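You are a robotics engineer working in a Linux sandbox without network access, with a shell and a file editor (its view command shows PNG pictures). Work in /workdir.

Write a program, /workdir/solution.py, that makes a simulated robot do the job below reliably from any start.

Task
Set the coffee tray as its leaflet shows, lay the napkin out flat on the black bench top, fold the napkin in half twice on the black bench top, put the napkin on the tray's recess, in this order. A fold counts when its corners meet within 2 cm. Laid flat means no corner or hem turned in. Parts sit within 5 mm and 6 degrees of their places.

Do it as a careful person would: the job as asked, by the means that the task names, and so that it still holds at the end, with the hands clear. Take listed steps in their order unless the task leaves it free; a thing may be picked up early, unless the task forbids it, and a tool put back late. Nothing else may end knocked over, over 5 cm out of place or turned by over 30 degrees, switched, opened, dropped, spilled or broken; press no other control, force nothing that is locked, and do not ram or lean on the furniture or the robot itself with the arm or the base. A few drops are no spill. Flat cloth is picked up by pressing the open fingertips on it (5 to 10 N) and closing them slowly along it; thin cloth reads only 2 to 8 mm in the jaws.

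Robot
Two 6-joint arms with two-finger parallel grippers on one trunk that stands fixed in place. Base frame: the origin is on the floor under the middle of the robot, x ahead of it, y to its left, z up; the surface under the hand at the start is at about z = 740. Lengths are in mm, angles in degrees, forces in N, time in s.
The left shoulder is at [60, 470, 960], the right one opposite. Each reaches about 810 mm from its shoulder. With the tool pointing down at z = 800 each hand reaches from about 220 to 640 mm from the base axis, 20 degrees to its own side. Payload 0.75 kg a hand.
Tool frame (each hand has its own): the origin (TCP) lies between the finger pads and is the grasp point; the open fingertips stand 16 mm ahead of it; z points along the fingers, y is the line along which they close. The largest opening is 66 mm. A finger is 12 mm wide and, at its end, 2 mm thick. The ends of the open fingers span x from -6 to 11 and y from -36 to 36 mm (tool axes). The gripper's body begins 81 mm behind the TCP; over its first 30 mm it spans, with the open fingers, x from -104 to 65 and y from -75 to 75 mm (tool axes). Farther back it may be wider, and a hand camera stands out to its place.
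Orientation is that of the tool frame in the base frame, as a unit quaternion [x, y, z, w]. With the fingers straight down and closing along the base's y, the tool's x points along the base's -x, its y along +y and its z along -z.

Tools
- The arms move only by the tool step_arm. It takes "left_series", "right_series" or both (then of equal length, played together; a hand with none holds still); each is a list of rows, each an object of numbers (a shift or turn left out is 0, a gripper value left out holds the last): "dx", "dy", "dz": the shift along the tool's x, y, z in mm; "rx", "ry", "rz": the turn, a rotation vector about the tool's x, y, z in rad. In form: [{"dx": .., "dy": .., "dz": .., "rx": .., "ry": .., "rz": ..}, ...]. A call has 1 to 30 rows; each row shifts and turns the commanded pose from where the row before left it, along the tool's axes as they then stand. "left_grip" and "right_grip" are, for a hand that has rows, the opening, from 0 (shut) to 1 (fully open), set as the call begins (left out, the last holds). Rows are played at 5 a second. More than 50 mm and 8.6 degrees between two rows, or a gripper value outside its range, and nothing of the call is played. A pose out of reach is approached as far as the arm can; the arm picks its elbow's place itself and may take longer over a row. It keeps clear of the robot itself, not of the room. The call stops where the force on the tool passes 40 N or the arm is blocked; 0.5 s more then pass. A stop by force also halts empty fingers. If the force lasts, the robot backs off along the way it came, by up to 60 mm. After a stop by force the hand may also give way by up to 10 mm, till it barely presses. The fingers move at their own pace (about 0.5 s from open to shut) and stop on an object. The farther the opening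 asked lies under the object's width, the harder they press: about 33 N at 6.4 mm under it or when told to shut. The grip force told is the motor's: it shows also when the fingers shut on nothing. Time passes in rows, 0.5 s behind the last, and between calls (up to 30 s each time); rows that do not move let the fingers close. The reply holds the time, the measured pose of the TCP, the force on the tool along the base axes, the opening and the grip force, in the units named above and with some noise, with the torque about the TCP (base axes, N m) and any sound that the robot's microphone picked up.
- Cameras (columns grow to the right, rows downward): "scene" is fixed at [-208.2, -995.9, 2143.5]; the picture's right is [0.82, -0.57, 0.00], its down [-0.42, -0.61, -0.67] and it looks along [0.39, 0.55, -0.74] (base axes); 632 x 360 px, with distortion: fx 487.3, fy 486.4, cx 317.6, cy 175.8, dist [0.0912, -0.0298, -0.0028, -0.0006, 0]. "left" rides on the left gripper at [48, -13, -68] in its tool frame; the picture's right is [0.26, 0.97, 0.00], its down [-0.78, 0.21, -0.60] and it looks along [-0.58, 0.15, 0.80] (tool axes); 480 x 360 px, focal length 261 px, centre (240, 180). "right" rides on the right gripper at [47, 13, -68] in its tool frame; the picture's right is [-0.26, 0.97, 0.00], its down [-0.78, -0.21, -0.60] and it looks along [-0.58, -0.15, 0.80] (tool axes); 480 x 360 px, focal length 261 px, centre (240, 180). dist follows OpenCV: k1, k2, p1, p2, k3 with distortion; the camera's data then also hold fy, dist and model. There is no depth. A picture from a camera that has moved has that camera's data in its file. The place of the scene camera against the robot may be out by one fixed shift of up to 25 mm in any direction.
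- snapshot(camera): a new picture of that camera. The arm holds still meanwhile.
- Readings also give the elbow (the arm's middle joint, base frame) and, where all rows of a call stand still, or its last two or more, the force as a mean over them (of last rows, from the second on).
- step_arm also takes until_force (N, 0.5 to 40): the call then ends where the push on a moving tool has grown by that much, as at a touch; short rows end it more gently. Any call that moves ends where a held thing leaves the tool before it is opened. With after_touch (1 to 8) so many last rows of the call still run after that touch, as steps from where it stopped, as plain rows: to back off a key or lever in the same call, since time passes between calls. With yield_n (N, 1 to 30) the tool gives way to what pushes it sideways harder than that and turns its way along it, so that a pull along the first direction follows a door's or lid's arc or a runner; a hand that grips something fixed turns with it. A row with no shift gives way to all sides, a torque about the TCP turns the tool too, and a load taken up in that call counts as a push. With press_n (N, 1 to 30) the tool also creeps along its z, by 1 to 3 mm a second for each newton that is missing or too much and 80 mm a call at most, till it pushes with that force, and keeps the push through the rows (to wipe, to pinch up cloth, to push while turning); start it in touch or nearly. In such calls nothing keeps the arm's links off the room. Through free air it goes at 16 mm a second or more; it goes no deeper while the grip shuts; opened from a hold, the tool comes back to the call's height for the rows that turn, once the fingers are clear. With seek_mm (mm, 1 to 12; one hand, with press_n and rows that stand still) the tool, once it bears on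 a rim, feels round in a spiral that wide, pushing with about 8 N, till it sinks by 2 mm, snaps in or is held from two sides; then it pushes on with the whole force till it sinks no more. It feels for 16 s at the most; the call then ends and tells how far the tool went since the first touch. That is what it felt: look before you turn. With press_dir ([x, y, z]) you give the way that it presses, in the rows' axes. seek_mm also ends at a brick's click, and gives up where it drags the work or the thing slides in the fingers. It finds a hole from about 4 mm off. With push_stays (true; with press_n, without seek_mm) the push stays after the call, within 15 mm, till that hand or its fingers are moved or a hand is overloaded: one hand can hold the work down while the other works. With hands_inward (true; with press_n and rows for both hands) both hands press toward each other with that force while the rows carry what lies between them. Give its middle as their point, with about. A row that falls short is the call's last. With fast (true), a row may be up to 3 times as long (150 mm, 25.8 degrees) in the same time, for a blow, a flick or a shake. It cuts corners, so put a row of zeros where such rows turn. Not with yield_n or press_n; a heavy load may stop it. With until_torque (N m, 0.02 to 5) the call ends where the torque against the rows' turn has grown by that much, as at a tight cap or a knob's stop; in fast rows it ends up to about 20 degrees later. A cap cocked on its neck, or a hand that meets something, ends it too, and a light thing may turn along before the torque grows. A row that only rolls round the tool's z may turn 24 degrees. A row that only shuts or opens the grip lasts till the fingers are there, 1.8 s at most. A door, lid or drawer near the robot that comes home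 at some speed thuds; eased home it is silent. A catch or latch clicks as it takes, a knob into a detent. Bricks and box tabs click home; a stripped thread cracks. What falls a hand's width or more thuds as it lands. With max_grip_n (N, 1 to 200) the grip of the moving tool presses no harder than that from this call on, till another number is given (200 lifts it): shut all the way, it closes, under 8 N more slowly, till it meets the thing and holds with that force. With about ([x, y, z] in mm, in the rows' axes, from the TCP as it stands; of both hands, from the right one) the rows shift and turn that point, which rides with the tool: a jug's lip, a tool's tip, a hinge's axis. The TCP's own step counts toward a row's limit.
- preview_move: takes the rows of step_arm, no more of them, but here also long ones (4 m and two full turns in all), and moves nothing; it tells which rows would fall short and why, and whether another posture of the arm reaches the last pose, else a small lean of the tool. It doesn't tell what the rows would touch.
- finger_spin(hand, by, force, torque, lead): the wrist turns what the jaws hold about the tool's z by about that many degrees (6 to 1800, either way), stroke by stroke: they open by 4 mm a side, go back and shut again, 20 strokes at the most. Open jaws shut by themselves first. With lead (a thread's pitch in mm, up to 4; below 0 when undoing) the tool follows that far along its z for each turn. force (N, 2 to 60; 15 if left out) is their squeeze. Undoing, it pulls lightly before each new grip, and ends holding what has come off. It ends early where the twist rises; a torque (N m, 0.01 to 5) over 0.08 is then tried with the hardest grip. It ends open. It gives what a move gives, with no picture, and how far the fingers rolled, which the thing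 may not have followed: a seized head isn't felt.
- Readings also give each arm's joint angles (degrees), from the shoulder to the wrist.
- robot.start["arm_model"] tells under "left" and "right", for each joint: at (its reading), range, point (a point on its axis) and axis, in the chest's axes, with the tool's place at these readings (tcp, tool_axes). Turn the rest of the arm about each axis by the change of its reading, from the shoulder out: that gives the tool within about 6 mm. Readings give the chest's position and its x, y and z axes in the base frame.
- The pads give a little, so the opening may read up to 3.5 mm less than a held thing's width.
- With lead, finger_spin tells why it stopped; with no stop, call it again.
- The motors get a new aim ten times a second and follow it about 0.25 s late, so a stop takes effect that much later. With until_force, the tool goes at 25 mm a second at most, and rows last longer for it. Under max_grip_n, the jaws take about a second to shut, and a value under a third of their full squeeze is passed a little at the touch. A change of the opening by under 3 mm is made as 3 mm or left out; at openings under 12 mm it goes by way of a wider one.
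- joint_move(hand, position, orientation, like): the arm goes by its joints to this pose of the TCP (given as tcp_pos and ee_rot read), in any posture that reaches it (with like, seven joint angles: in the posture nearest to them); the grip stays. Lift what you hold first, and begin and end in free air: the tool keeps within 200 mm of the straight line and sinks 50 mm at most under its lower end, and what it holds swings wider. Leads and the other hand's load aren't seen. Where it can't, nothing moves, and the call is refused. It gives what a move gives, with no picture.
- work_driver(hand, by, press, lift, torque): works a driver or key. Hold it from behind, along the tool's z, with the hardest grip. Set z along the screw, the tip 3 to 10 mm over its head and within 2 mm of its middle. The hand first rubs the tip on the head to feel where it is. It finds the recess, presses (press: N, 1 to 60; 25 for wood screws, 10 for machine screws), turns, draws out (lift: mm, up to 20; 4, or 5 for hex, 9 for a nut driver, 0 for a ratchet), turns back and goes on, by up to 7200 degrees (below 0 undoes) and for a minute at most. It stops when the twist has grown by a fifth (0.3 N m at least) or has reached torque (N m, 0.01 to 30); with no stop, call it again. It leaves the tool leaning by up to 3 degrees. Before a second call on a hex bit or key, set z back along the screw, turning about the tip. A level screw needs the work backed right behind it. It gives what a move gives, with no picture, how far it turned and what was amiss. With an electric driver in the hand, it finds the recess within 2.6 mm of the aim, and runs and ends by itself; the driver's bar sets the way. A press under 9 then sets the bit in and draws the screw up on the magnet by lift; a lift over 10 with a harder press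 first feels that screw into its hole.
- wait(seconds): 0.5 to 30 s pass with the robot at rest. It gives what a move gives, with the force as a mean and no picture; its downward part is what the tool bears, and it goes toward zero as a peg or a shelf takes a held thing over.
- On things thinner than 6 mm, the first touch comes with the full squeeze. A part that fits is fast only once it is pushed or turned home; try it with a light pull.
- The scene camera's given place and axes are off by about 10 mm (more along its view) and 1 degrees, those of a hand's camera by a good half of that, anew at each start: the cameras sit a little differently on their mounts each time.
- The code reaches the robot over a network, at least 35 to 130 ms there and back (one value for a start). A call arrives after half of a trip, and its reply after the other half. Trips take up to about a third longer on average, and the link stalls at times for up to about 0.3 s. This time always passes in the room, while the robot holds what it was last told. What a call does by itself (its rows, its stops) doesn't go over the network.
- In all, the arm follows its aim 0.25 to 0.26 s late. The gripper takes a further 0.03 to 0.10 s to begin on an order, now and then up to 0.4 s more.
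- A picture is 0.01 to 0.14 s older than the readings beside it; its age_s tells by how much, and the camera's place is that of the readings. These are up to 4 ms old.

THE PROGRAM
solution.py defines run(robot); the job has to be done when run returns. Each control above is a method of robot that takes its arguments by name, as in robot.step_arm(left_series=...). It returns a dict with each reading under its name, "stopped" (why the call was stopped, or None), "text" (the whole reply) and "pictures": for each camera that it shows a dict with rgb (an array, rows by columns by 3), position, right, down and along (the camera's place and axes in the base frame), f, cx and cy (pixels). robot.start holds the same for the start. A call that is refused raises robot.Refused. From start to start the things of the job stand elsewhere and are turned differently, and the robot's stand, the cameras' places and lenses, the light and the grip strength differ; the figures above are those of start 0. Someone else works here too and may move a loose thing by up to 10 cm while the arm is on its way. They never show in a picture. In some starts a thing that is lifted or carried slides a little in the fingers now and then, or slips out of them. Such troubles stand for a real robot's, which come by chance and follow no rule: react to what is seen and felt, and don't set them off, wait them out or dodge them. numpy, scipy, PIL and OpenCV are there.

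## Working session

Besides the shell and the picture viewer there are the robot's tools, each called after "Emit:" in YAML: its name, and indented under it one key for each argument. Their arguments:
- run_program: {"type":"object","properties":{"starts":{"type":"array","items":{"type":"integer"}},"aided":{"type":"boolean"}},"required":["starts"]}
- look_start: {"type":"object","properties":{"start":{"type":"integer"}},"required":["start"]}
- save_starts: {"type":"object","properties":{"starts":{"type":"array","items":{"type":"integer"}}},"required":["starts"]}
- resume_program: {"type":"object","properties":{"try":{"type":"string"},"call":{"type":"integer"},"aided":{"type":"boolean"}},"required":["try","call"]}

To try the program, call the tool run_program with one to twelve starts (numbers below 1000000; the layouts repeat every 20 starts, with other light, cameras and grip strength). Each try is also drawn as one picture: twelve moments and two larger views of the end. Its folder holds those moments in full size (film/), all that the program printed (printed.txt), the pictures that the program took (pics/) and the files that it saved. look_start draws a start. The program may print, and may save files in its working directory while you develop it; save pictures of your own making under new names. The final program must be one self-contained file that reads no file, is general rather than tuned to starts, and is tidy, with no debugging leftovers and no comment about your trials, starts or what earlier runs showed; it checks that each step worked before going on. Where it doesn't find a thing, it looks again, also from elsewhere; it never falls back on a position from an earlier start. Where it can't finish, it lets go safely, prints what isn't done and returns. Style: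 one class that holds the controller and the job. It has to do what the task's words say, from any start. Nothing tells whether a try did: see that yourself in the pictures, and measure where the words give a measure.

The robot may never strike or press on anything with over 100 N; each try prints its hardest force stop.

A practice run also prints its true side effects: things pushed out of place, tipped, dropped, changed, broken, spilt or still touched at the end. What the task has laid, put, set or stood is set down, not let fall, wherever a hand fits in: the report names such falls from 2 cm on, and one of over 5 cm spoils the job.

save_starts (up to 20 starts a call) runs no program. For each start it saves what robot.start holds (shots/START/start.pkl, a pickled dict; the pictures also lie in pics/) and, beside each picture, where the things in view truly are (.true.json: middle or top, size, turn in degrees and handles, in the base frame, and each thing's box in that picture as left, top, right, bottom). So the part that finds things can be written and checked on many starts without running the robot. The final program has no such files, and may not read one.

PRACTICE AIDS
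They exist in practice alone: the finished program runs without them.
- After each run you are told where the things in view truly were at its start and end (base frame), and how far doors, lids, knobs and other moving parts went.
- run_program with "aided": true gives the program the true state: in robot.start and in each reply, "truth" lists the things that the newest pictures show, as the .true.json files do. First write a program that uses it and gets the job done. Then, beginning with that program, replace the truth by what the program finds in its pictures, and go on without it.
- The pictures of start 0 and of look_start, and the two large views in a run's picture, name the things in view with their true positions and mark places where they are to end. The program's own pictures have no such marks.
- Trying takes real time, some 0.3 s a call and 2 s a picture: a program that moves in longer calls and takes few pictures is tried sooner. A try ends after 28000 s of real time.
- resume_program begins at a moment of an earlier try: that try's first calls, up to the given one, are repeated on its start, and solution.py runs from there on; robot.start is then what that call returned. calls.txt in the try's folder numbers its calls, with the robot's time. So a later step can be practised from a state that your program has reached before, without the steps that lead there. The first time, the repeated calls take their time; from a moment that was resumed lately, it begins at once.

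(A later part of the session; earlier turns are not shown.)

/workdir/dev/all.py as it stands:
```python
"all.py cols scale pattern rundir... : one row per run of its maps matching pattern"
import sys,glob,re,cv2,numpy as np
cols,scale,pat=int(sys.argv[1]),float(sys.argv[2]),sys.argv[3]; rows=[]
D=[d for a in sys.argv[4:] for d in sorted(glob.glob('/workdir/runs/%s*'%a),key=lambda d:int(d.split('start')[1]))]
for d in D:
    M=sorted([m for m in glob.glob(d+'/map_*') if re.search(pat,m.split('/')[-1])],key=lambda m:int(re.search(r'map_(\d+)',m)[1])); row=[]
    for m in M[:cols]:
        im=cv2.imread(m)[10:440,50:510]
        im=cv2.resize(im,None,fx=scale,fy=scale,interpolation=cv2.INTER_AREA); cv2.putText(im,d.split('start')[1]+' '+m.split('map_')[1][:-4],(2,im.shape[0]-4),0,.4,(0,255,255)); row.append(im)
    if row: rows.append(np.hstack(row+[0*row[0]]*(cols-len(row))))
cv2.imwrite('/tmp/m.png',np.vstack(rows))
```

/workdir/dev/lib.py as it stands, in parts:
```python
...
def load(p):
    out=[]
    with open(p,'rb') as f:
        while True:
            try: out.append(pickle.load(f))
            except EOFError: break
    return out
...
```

View /tmp/m.png

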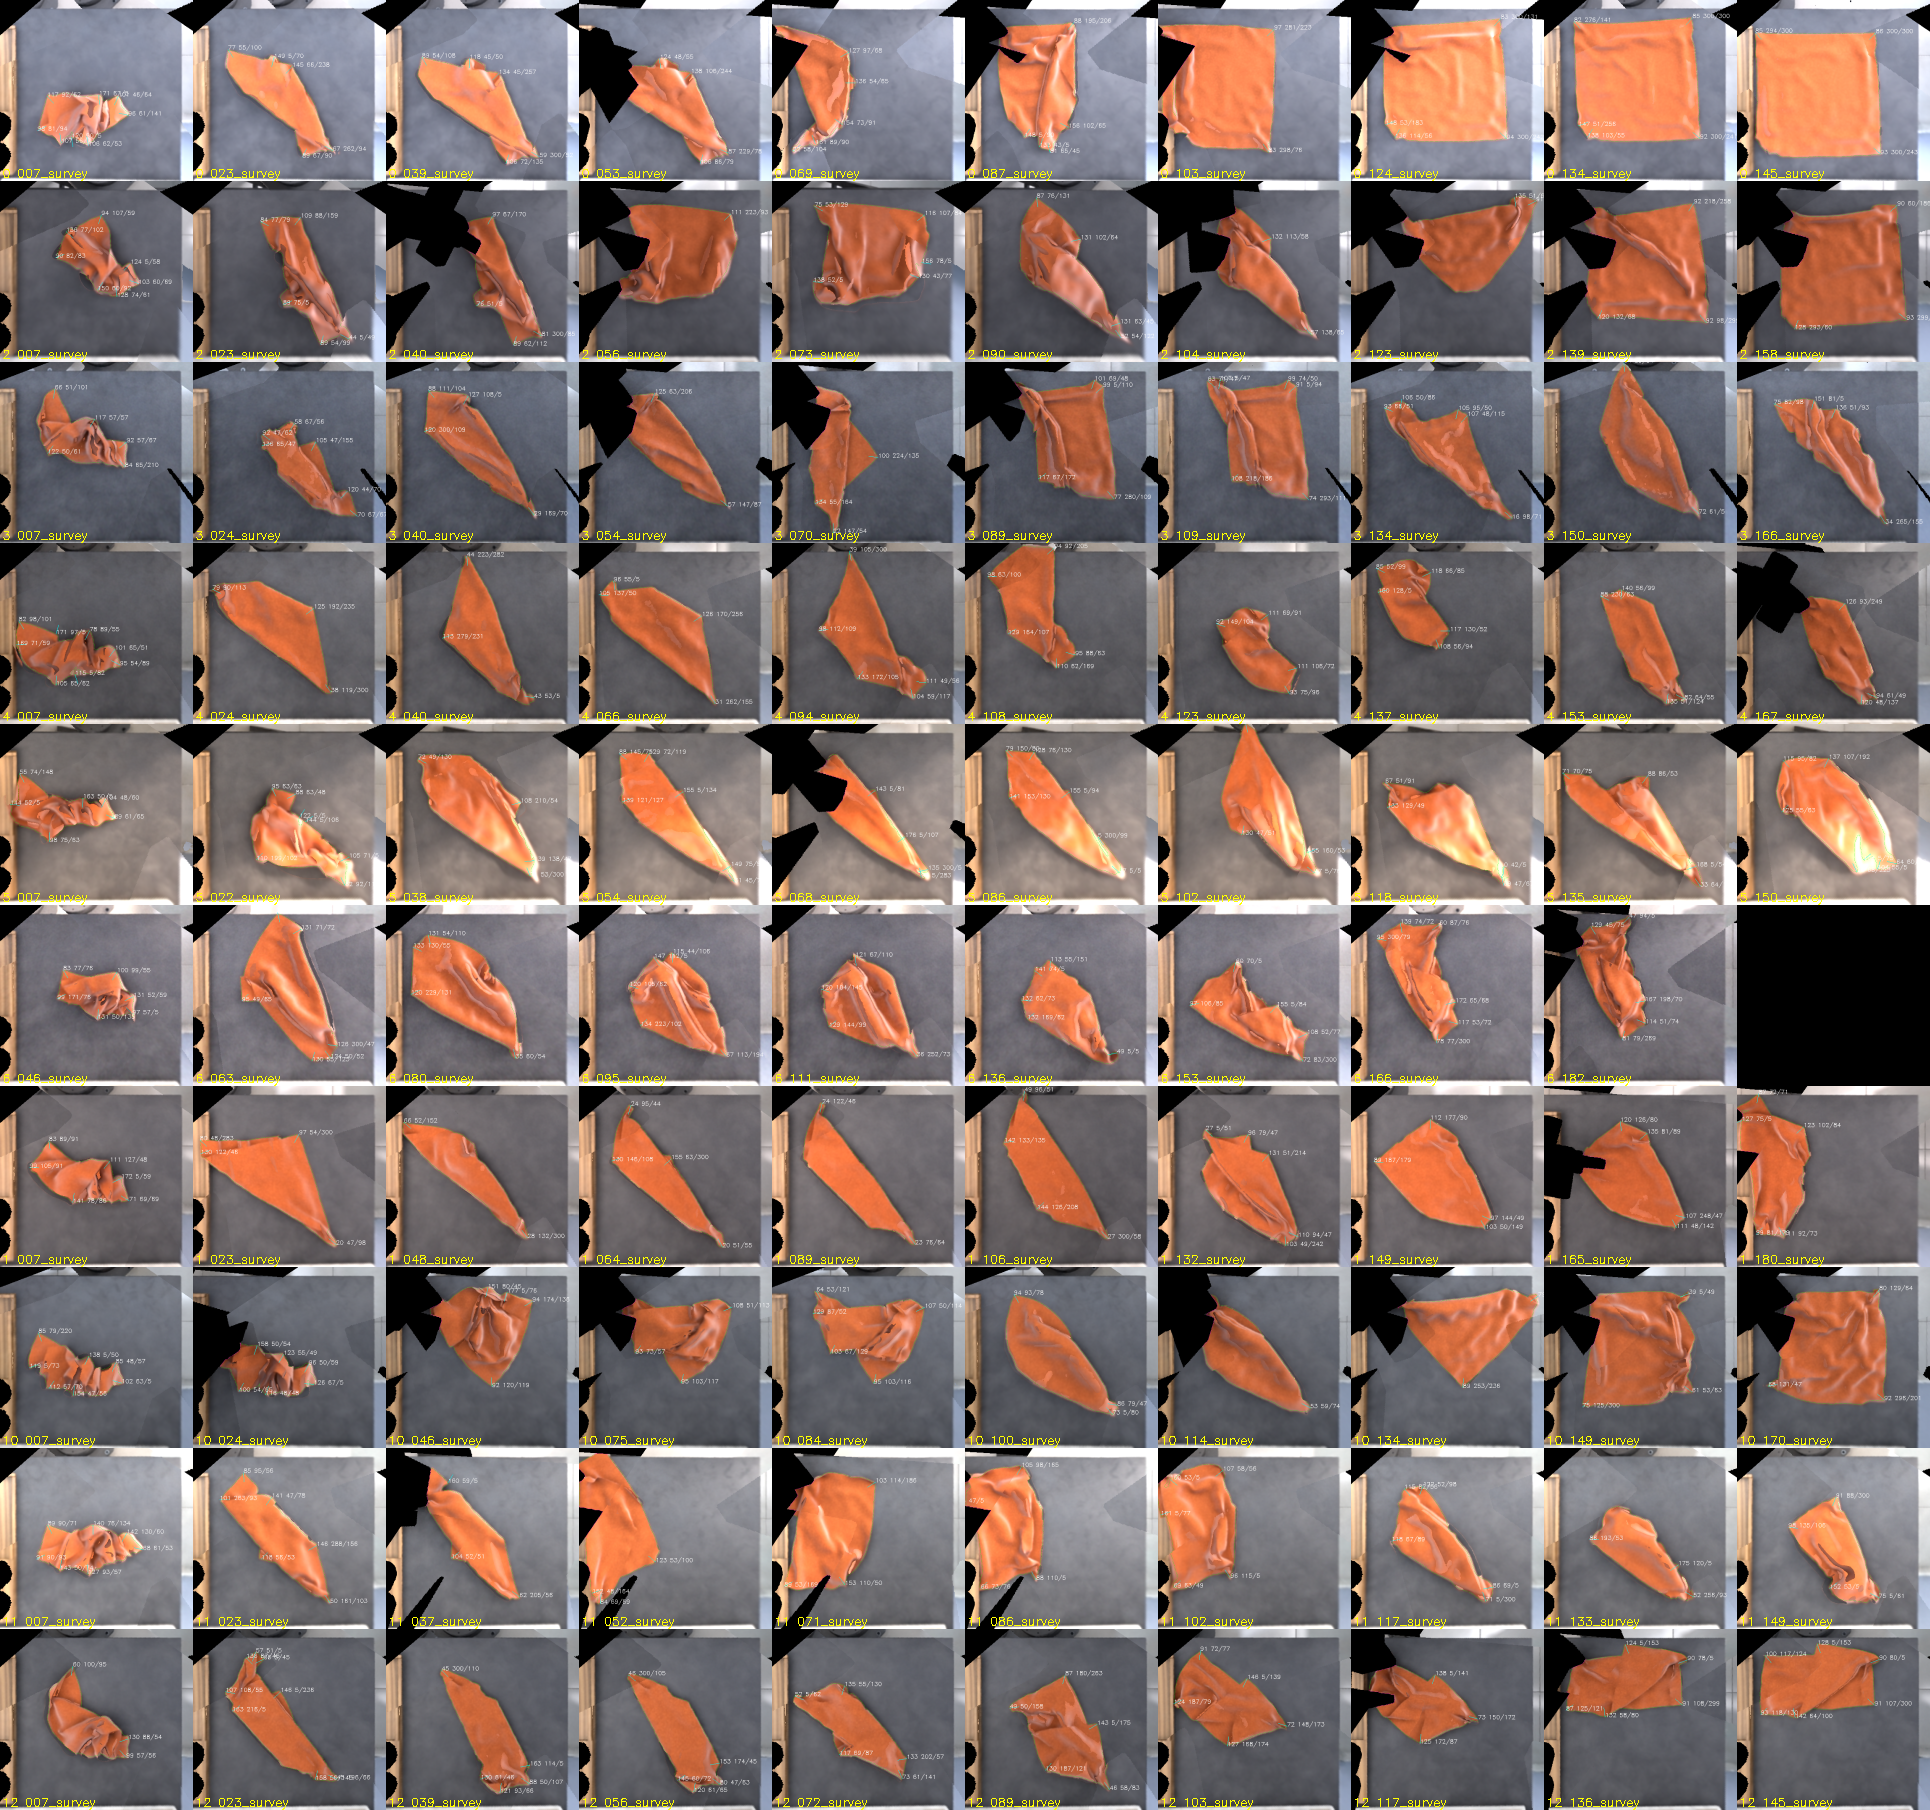

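```bash
cd /workdir; python3 -c "
import pickle
s=pickle.load(open('shots/0/start.pkl','rb'))
print(s['arm_model']['right']['range'], s['arm_model']['right']['at'])
"; cat dev/lib.py | head -60; cat dev/replay.py; cat dev/dry.py; cat /tmp/close.py
```

```text
[[-175.0, 175.0], [-104.0, 70.0], [0.0, 0.0], [2.0, 178.0], [-175.0, 175.0], [-105.0, 126.0], [-175.0, 175.0]] [41.61, 12.0, 0.0, 90.44, 0.02, 78.46, 41.3]
import numpy as np, pickle, time
from scipy.spatial.transform import Rotation as Rot
class Rec:
    """wraps robot and records calls"""
    def __init__(s, robot):
        s.r=robot; s.Refused=robot.Refused; s.start=robot.start; s.f=open('log.pkl','wb'); s.n=0
        pickle.dump(('start',{},robot.start),s.f); s.f.flush()
    def __getattr__(s,name):
        fn=getattr(s.r,name)
        def call(**kw):
            rep=fn(**kw); s.n+=1
            pickle.dump((name,kw,{k:v for k,v in rep.items()}),s.f); s.f.flush()
            return rep
        return call
    def note(s,tag,**kw):
        pickle.dump(('note',dict(tag=tag,**kw),{}),s.f); s.f.flush()
def load(p):
    out=[]
    with open(p,'rb') as f:
        while True:
            try: out.append(pickle.load(f))
            except EOFError: break
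    return out
DOWN=np.array([[-1,0,0],[0,1,0],[0,0,-1.]])
def Rz(d): return Rot.from_euler('z',d,degrees=True).as_matrix()
def Ry(d): return Rot.from_euler('y',d,degrees=True).as_matrix()
def Rx(d): return Rot.from_euler('x',d,degrees=True).as_matrix()
def pose(r,h): return np.array(r[h+'_tcp_pos'],float), Rot.from_quat(r[h+'_ee_rot']).as_matrix()
def rows_between(p0,R0,p1,R1,step=40,ang=7.5):
    rv=Rot.from_matrix(R0.T@R1).as_rotvec()
    n=int(max(1,np.ceil(np.linalg.norm(p1-p0)/step),np.ceil(np.degrees(np.linalg.norm(rv))/ang)))
    rows=[];R=R0
    for i in range(n):
        d=R.T@(p1-p0)/n
        rows.append(dict(dx=d[0],dy=d[1],dz=d[2],rx=rv[0]/n,ry=rv[1]/n,rz=rv[2]/n))
        R=R@Rot.from_rotvec(rv/n).as_matrix()
    return [{k:float(v) for k,v in r.items()} for r in rows]
SG={'left':-1,'right':1}
def rx(a): c,s=np.cos(a),np.sin(a); return np.array([[1,0,0],[0,c,-s],[0,s,c]])
def ry(a): c,s=np.cos(a),np.sin(a); return np.array([[c,0,s],[0,1,0],[-s,0,c]])
def rz(a): c,s=np.cos(a),np.sin(a); return np.array([[c,-s,0],[s,c,0],[0,0,1]])
def shoulder(h): return np.array([60,-470*SG[h],960.])
def fk(h,q):
    """q: 6 joint angles in degrees"""
    s=SG[h]; q=np.radians(q)
    R=rz(s*q[0])@ry(q[1]); p=shoulder(h)+R@[60,0,300.]
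    R=R@ry(q[2]); p=p+R@[0,0,300.]
    R=R@rz(s*q[3])@ry(q[4])@rz(s*q[5])
    return p+R@[0,0,200.],R
def ik(h,p,R):
    s=SG[h]; w=p-200*R[:,2]-shoulder(h)
    d=np.linalg.norm(w); L1=np.hypot(60,300); L2=300
    c=(d*d-L1*L1-L2*L2)/(2*L1*L2)
    if abs(c)>1: return None
    e=np.arccos(c); off=np.arctan2(60,300)
    hd=np.arctan2(w[1],w[0]); a=np.arctan2(np.hypot(w[0],w[1]),w[2])-np.arctan2(L2*np.sin(e),L1+L2*np.cos(e))
    q2=a-off; q3=e+off
    M=(rz(hd)@ry(q2+q3)).T@R
    q5=np.arccos(np.clip(M[2,2],-1,1)); q4=np.arctan2(M[1,2],M[0,2]); q6=np.arctan2(M[2,1],-M[2,0])
    return np.degrees([s*hd,q2,q3,s*q4,q5,s*q6])
import sys; sys.path.insert(0,'/workdir/dev')
from lib import load, pickle
import job, numpy as np, cv2
from job import *
from mont import mont
np.set_printoptions(precision=2,suppress=True,linewidth=200)
class Fake:
    Refused=Exception
    def __init__(s,L): s.start=L[0][2]
def open_run(run):
    L=load(f'/workdir/runs/{run}/log.pkl')
    if L[1][0]=='note' and 'mount' in L[1][1]:
        J=CoffeeTrayJob.__new__(CoffeeTrayJob); J.mount=L[1][1]['mount']; J.reading={}; J.gap={'left':66,'right':66}; J.parts={}; J.held={'left':None,'right':None}; J.estimate=L[1][1]['est']
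    else: J=CoffeeTrayJob(Fake(L))
    return L,J
def views(L,J,setcal=True):
    """yields (index, call number, view, last note)"""
    note=None; n=0
    for i,(name,kw,r) in enumerate(L):
        if name=='note':
            note=kw
            if setcal and 'est' in kw: J.estimate=kw['est'].copy(); J.covariance=kw['cov'].copy()
            continue
        n+=name!='start'
        if 'left_tcp_pos' in r: J.note(r)
        if name=='snapshot':
            v=J.make_view(kw['camera'],r['pictures'][kw['camera']]); v.raw=r['pictures'][kw['camera']]['rgb']; v.truth=r.get('truth'); v.n=n
            yield i,n,v,note
def bgr(rgb): return np.clip(rgb,0,255).astype(np.uint8)[...,::-1].copy()
"""dry.py RUN CALL : runs solution.py against a crude stand-in (ideal arms, napkin drawn as a still quad) to catch coding errors"""
import sys,os,runpy,numpy as np,cv2,time; sys.path.insert(0,'/workdir/dev')
from lib import load,Rot
import job
L=load(f'/workdir/runs/{sys.argv[1]}/log.pkl'); N=int(sys.argv[2])
calls=[r for n,k,r in L if n!='note']; first=int(sys.argv[3]) if len(sys.argv)>3 else 0
calls=calls[:N-first+1]
class Dry:
    class Refused(Exception): pass
    def __init__(s):
        s.state=dict(next(r for r in calls[::-1] if 'left_tcp_pos' in r)); s.state.pop('pictures',None); s.start={**calls[0],**s.state}
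        s.truth=next((r['truth'] for r in calls[::-1] if any(t['name']=='napkin' for t in r.get('truth') or [])),[])
        s.mount=job.CoffeeTrayJob(type('F',(),{'start':load('/workdir/runs/035_start2/log.pkl')[0][2]})).mount; s.n=0; s.rows=0
    def rep(s,**k): s.n+=1; return {**s.state,'stopped':None,'truth':s.truth,**k}
    def pose(s,h): return np.array(s.state[h+'_tcp_pos'],float),Rot.from_quat(s.state[h+'_ee_rot']).as_matrix()
    def step_arm(s,**kw):
        for h in ('left','right'):
            p,R=s.pose(h)
            for r in kw.get(h+'_series',[]):
                d=np.array([r.get(k,0) for k in('dx','dy','dz')]); w=[r.get(k,0) for k in('rx','ry','rz')]
                assert np.linalg.norm(d)<50.01*(3 if kw.get('fast') else 1) and np.isfinite(d).all(); p=p+R@d; R=R@Rot.from_rotvec(w).as_matrix(); s.rows+=1
            s.state[h+'_tcp_pos']=p; s.state[h+'_ee_rot']=Rot.from_matrix(R).as_quat(); s.state[h+'_ft_force']=[0,0,float(np.clip(748-(p+16*R[:,2])[2],0,20))*3]; s.state.pop(h+'_mean force',None)
            if h+'_grip' in kw: s.state[h+'_finger_gap']=max(2,66*kw[h+'_grip'])
        return s.rep()
    def joint_move(s,hand,position,orientation,like=None): s.state[hand+'_tcp_pos']=position; s.state[hand+'_ee_rot']=orientation; return s.rep()
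    def wait(s,**k): return s.rep()
    def snapshot(s,camera):
        h='left' if camera=='scene' else camera
        p,R=s.pose(h); e=p+R@s.mount[h][0]; A=R@s.mount[h][1]; im=np.full((360,480,3),70,np.uint8)
        for t in s.truth:
            if t['name']=='napkin':
                c=np.array(t['own_corners'],float); c=c if t['lies_open']>0.6 else np.array(t['centre'])+np.array([[-74,-74,0],[74,-74,0],[74,74,0],[-74,74,0]])*[1,2 if t['lies_open']>.35 else 1,1]; c[:,2]=741; l=(c-e)@A; l[:,2]=np.maximum(l[:,2],5); cv2.fillPoly(im,[(l[:,:2]/l[:,2:]*261+[240,180]).astype(np.int32)],(220,110,50))
        s.n+=1; return dict(stopped=None,truth=s.truth,pictures={camera:dict(rgb=im,position=e,right=A[:,0],down=A[:,1],along=A[:,2],f=261,cx=240,cy=180)})
os.makedirs('/tmp/dry',exist_ok=True); os.chdir('/tmp/dry'); os.system('rm -f /tmp/dry/*'); r=Dry(); t=time.time()
runpy.run_path('/workdir/solution.py')['run'](r); print('dry ok: calls',r.n,'rows',r.rows,'cpu',round(time.time()-t))
import sys; sys.path.insert(0,'/workdir/dev')
from replay import *
from lib import restore
class R0:
    start={}; n=0
    def note(s,*a,**k): pass
def put(J,h,pos,axes):
    J.reading[h]=J.forward(h,J.joints_for(h,pos,axes))
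for run in ('088_start2','088_start0','088_start13'):
    J,_=restore(CoffeeTrayJob,R0(),run,'cal'); J.gap={'left':36,'right':3}
    print(run)
    for u,v in ((35,35),(50,50),(70,50),(100,50)):
        A=J.on_bench(u,v,3); put(J,'left',np.array([270,440,1020.]),tool_axes(0))
        pp=J.pinch_pose('right',A,45); p,ax=J.leaning('right',A,45)
        print(' ',u,v,'pinch',pp and (round(pp[0]),round(np.degrees(np.arccos(-pp[1][2,2])))),'lean',round(np.degrees(np.arccos(-ax[2,2]))),'short',round(length(p+ax@TIP-A)))
    A=J.on_bench(50,50,3)
    for lean in (30,45,55):
        o=bearing(A-J.shoulder('right')); ax=tool_axes(o,lean)@turn('z',o-45); put(J,'right',A-ax@TIP,ax)
        s=' lean %d clr %d:'%(lean,J.clearance(A-ax@TIP,ax,0))
        for line in (90,0):
            s+=' | line %d'%line
            for d in (40,60,80,100,130):
                P=A+d*direction(line); P[2]=740; best=None
                for ch in (0,-15,15,-30,30):
                  for hd in (line-90+ch,line+90+ch):
                    for t in sorted(range(-45,52,5),key=abs):
                        a=tool_axes(hd,t); at=P-a@TIP
                        c=abs(t)+.7*abs(ch)
                        if best and c>=best[0]: break
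                        if J.reaches('left',at,a,3) and J.clearance(at,a,46)>5 and J.room_beside('left',at,a)>10: best=(c,wrap(hd),t)
                s+=' %d:%s'%(d,best and '%d/%d'%best[1:])
        print(s)
```

```bash
cd /workdir; python3 dev/seq.py 088 | cut -c1-900; python3 dev/all.py 12 0.35 'nearr' 088
```

```text
start0 ty-72 21/21 @45 (c1:72) l+ T226 31/33 @63 (c3:33) l+ T313 T342 T306 r+ <T261> 44/47 l+ <A246> 60/62 @139 r+ l- l+ <T246> 84/84 @187 d0 87/87 d2 90/91 d2 92/92 d1 95/95 d3 95/95 d1 96/96 d2 97/98 d0 98/98 d3 98/97 FLAT@299 r+ l+ low276 S[18,22,282,285,286,288] l+ S[10,28,29,29,31,57] 27/27 @373 (c1:111) l+ T170 22/23 @392 (c3:28) l+ T343 T352 r+ <T290> 41/47 l+ <A243> STOP RESULT budget
start1 ty-72 22/23 @46 (c1:64) l+ T245 33/34 @64 (c2:79) l+ T336 r+ <T290> 35/39 l+ <A246> 42/43 @121 (c1:106) l+ T269 34/35 @140 (c1:114) l+ T239 45/46 @159 (c1:9) l+ T313 r+ <T283> 49/52 l+ <A246> 46/47 @212 (c2:11) l+ T374 T363 r+ <T290> 34/39 37/40 @260 (c0:118) l+ T316 T315 r+ <T269> 56/61 l+ <A246> 84/83 @320 r- r+ l+ <A246> 54/54 @362 (c2:116) l+ T236 38/38 @381 (c1:67) l+ T290 T286 r+ <T240> 45/48 l+ <A245> RESULT budget
start10 ty-172 20/22 @45 (c1:35) l+ T138 20/21 @66 (c0:90) l+ T307 r+ <T260> 55/63 l+ <A246> STOP 61/62 @115 r+ l+ <A246> 76/76 @148 r+ l+ <T246> STOP 65/67 @183 r+ STOP l- l+ <A246> 39/40 @230 (c3:20) l+ T288 r+ <T240> 38/46 l+ <A246> 38/38 @282 (c0:101) l+ T145 23/23 @302 (c3:31) l+ T206 28/30 @321 (c1:85) l+ T208 20/21 @340 (c1:84) l+ T209 32/33 @359 (c1:127) l+ T229 28/28 @377 (c2:57) l+ T362 r+ <T290> 28/32 l+ <A246> 94/93 @426 d2 96/96 FLAT@438 r+ l+ <T250> RESULT budget
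start11 ty-72 22/23 @46 (c2:79) l+ T269 40/42 @65 (c3:31) l+ T249 32/33 @83 (c1:70) l+ T302 r+ <T262> 51/55 l+ <A246> 51/52 @132 (c1:62) l+ T339 T320 T279 35/37 @178 (c2:22) l+ T269 30/31 @196 (c3:61) l+ T272 r+ <T240> 40/43 l+ <A246> 28/32 @246 (c3:59) l+ STOP 32/34 @262 (c3:60) l+ T346 T338 r+ <T290> 36/40 38/41 @311 (c1:64) l+ T262 22/24 @329 (c3:43) l+ T218 33/35 @349 (c0:60) l- (c3:12) l+ T297 r+ <T255> 39/43 l+ <A246> 33/35 @409 (c1:96) l+ T164 18/20 @429 (c0:20) l+ T213 RESULT budget
start12 ty-72 25/27 @45 (c1:55) l+ T204 22/24 @63 (c2:61) l+ T270 34/36 @82 (c2:78) l+ T259 28/28 @101 (c1:42) l+ T239 34/34 @120 (c2:88) l+ T241 28/28 @140 (c0:34) l+ T303 r- r+ <T251> 47/49 l+ <A246> 59/60 @200 r+ l+ <A169> 42/43 @231 (c0:126) l+ T185 24/26 @251 (c0:59) l- (c0:62) l+ T203 27/28 @280 (c1:47) l+ T279 r+ <T240> 36/39 l+ <A246> 65/65 @329 r+ l+ <T246> 81/80 @366 d3 84/84 d1 84/84 d3 87/87 d1 84/83 d2 89/88 d3 88/87 d1 87/86 P 90/88 r+ l- l+ <A246> RESULT budget
start13 ty28 25/26 @46 (c1:68) l+ T307 T335 T332 38/39 @84 (c3:54) l+ T324 T308 T324 28/31 @132 (c2:79) l+ T291 T290 T272 31/33 @173 (c0:46) l+ T240 32/33 @192 (c1:77) l+ T272 T274 T276 28/31 @233 (c1:101) l- (c1:50) l+ T299 T303 r+ <T259> 28/32 l+ <A246> 61/61 @308 P 69/69 P 73/72 P 73/72 P 73/72 73/72 (c0:56) l+ T277 T282 r+ <T272> STOP 32/35 @400 (c0:81) l+ T222 34/35 @420 (c0:76) l+ T170 RESULT budget
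start2 ty-172 22/22 @45 (c2:25) l+ T310 r+ <T270> 45/50 l+ <A246> 62/63 @95 r+ l+ <T213> 76/77 @133 r+ l+ <A246> 68/68 @165 r- r- r- 69/69 @205 r- r- r+ l+ <A246> 61/60 @262 r+ l- l+ <A246> STOP 48/48 @307 (c2:128) l+ T229 25/26 @328 (c3:71) l+ T216 33/33 @348 (c2:49) l+ T225 28/28 @367 (c1:78) l+ T274 r+ <T240> 56/64 l- l- l+ <A246> RESULT budget
start3 ty-172 23/24 @44 (c3:11) l+ T258 28/28 @62 (c1:42) l+ T304 r+ <T259> 36/42 l+ <A246> 47/48 @109 (c0:73) l+ T315 r+ <T269> 37/42 l+ <A246> 47/47 @160 (c1:69) l+ T302 r+ <T257> 28/40 l+ <A246> 61/62 @213 r+ l+ <A191> STOP 16/18 @247 (c2:17) l+ T250 25/25 @265 (c0:90) l+ T256 32/32 @284 (c0:45) l+ T323 r+ <T272> 39/44 42/44 @319 (c0:49) l+ T294 r+ <T240> 44/52 l+ <A246> STOP 51/53 @369 (c1:58) l+ T282 r+ <T240> 42/46 l+ <A246> 37/38 @416 (c1:21) l+ T258 33/35 @436 (c3:75) l+ T237 RESULT budget
start33 ty28 25/26 @45 (c1:65) l+ T338 T346 r+ <T290> STOP 36/38 l+ <A246> 88/89 @105 P 95/96 P 95/96 P 95/96 P 95/96 95/96 (c0:135) l+ T311 T272 T268 36/37 @191 (c1:29) l+ T192 28/28 @209 (c0:16) l+ T392 T394 T395 39/42 @258 (c2:80) l+ T266 30/32 @278 (c0:67) l+ T199 28/30 @297 (c0:65) l+ T351 T340 T338 31/33 @347 (c1:13) l+ T315 T314 T311 37/39 @384 (c1:39) l+ T184 33/34 @402 (c2:42) l+ T184 24/26 @421 (c2:74) l+ T214 RESULT budget
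start4 ty-72 24/26 @46 (c1:73) l+ T208 22/23 @65 (c3:42) l+ T274 r+ <T240> 31/33 l- l+ <A234> 69/71 @125 P 69/71 (c1:66) l+ T295 r+ <T251> 19/21 20/23 @165 (c1:79) l+ T234 33/36 @183 (c3:96) l+ T290 r+ <T245> 50/52 l+ <A246> 80/80 @232 r+ l+ <T246> 79/80 @271 r+ l+ <A246> 73/74 @303 73/74 @315 73/74 @327 73/74 (c3:121) l+ T286 r+ <T240> 51/55 l+ <A246> STOP 18/21 @384 (c3:39) l+ T239 23/24 @402 (c2:24) l+ T217 22/23 @421 (c3:65) l+ T255 RESULT budget
start5 ty-172 22/22 @44 (c0:56) l+ T275 r+ <T240> 20/31 l+ <A195> 63/63 @91 r- r+ l+ <T229> 74/75 @140 r+ l+ <A246> 52/52 @172 (c1:126) l+ T212 35/37 @192 (c3:80) l+ T282 r+ <T240> 47/54 l+ <A246> 76/76 @241 r+ l- l+ <T246> 93/93 @290 d1 98/96 d3 99/98 d2 98/97 d0 99/98 d1 99/98 d3 100/98 r+ l- l+ <A246> STOP 92/91 @405 d1 94/94 d2 97/97 d3 99/97 FLAT@443 r+ l+ STOP RESULT budget
start7 ty-172 22/23 @44 (c0:24) l+ T378 r+ <T290> 28/36 l+ <A246> 33/33 @92 (c3:100) l+ T267 32/33 @112 (c1:6) l+ T177 22/24 @131 (c2:48) l- (c1:64) l+ T216 17/19 @160 (c1:57) l+ T243 25/27 @179 (c1:19) l+ T298 r+ <T255> 38/47 l+ <A246> 51/53 @227 (c1:80) l+ T246 30/30 @246 (c2:116) l+ T253 22/24 @265 (c3:34) l+ T349 r+ <T290> 23/32 28/32 @301 (c1:56) l- (c2:18) l+ T353 r+ <T290> 33/42 l- l- l- 43/45 @382 (c3:20) l+ T235 31/32 @400 (c1:50) l+ T201 24/27 @419 (c1:85) l+ T296 r+ <T244> 41/49 RESULT budget
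```

View /tmp/m.png

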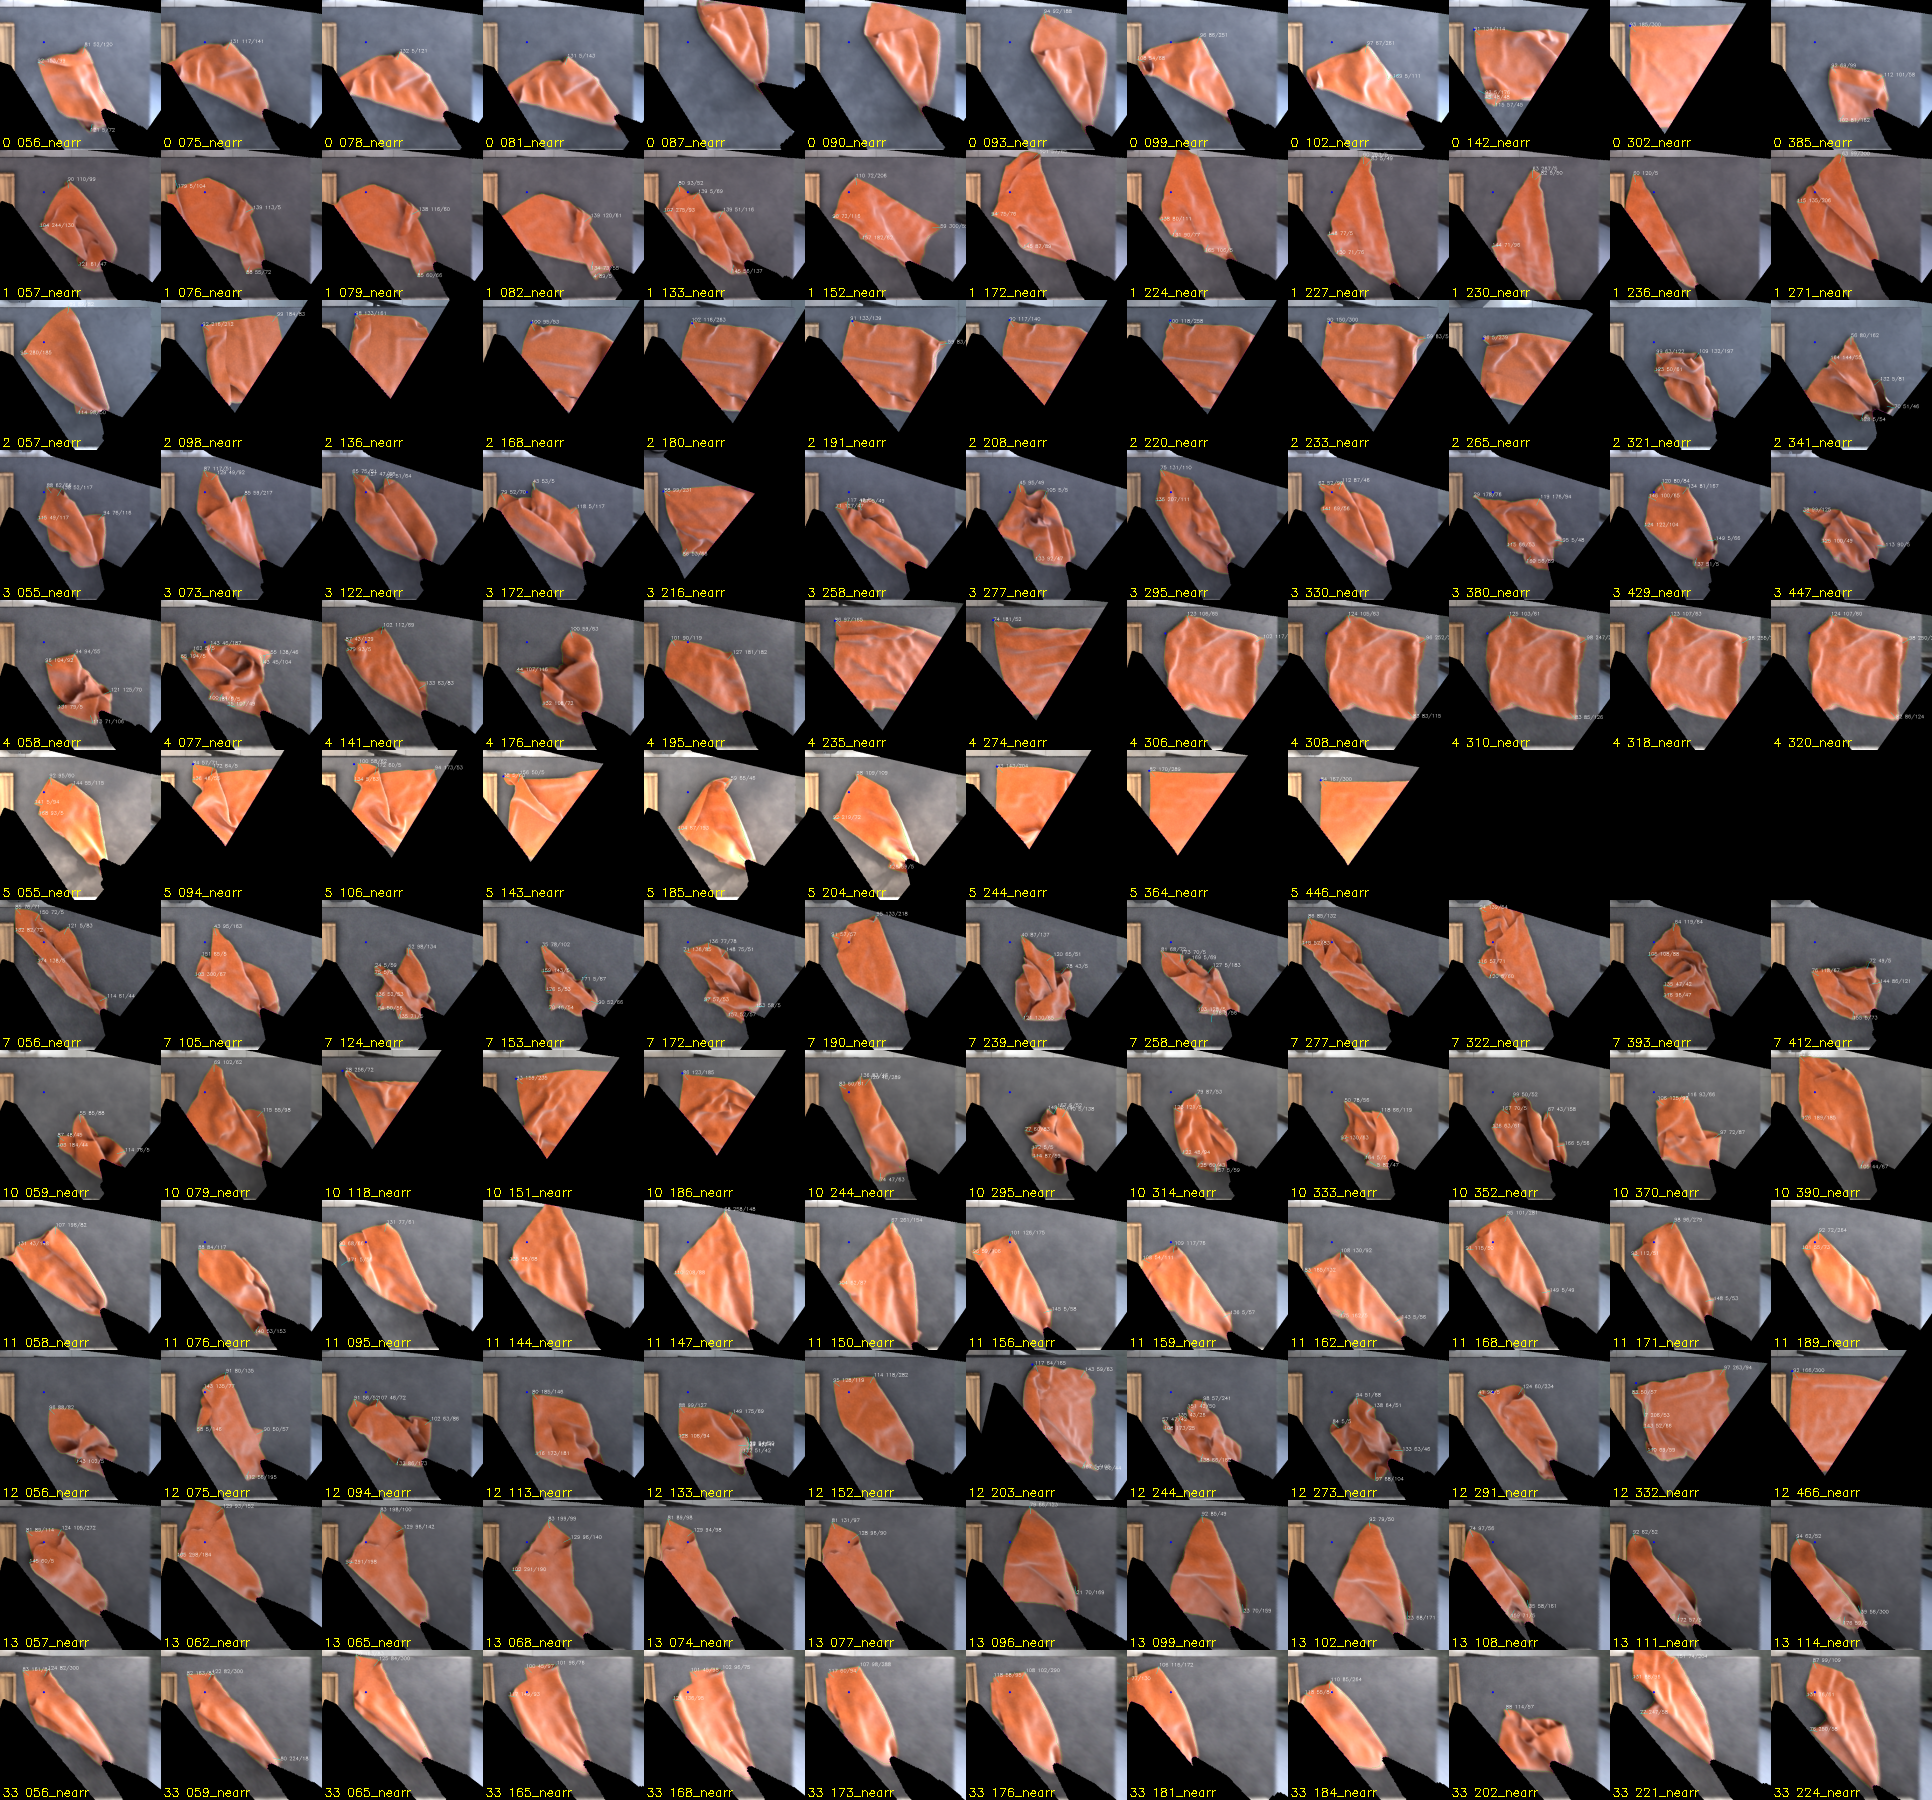

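```bash
cd /workdir; python3 - <<'E'
import cv2,glob,numpy as np
P=[(0,139,187),(2,95,133),(4,232,271),(5,91,140),(12,329,366),(10,148,183),(5,241,290),(2,133,165),(4,271,303),(10,115,148),(1,320,362),(5,140,172)]
ims=[]
for s,a,b in P:
    for n in(a,b):
        f=glob.glob('runs/088_start%d/map_%03d_survey.png'%(s,n))[0]; im=cv2.imread(f)[10:440,50:510]; im=cv2.resize(im,None,fx=.68,fy=.68,interpolation=cv2.INTER_AREA); cv2.putText(im,'%d %d'%(s,n),(2,285),0,.5,(0,255,255)); ims.append(im)
cv2.imwrite('/tmp/m.png',np.vstack([np.hstack(ims[k:k+6]) for k in range(0,24,6)]))
E
```

```text
(no output)
```

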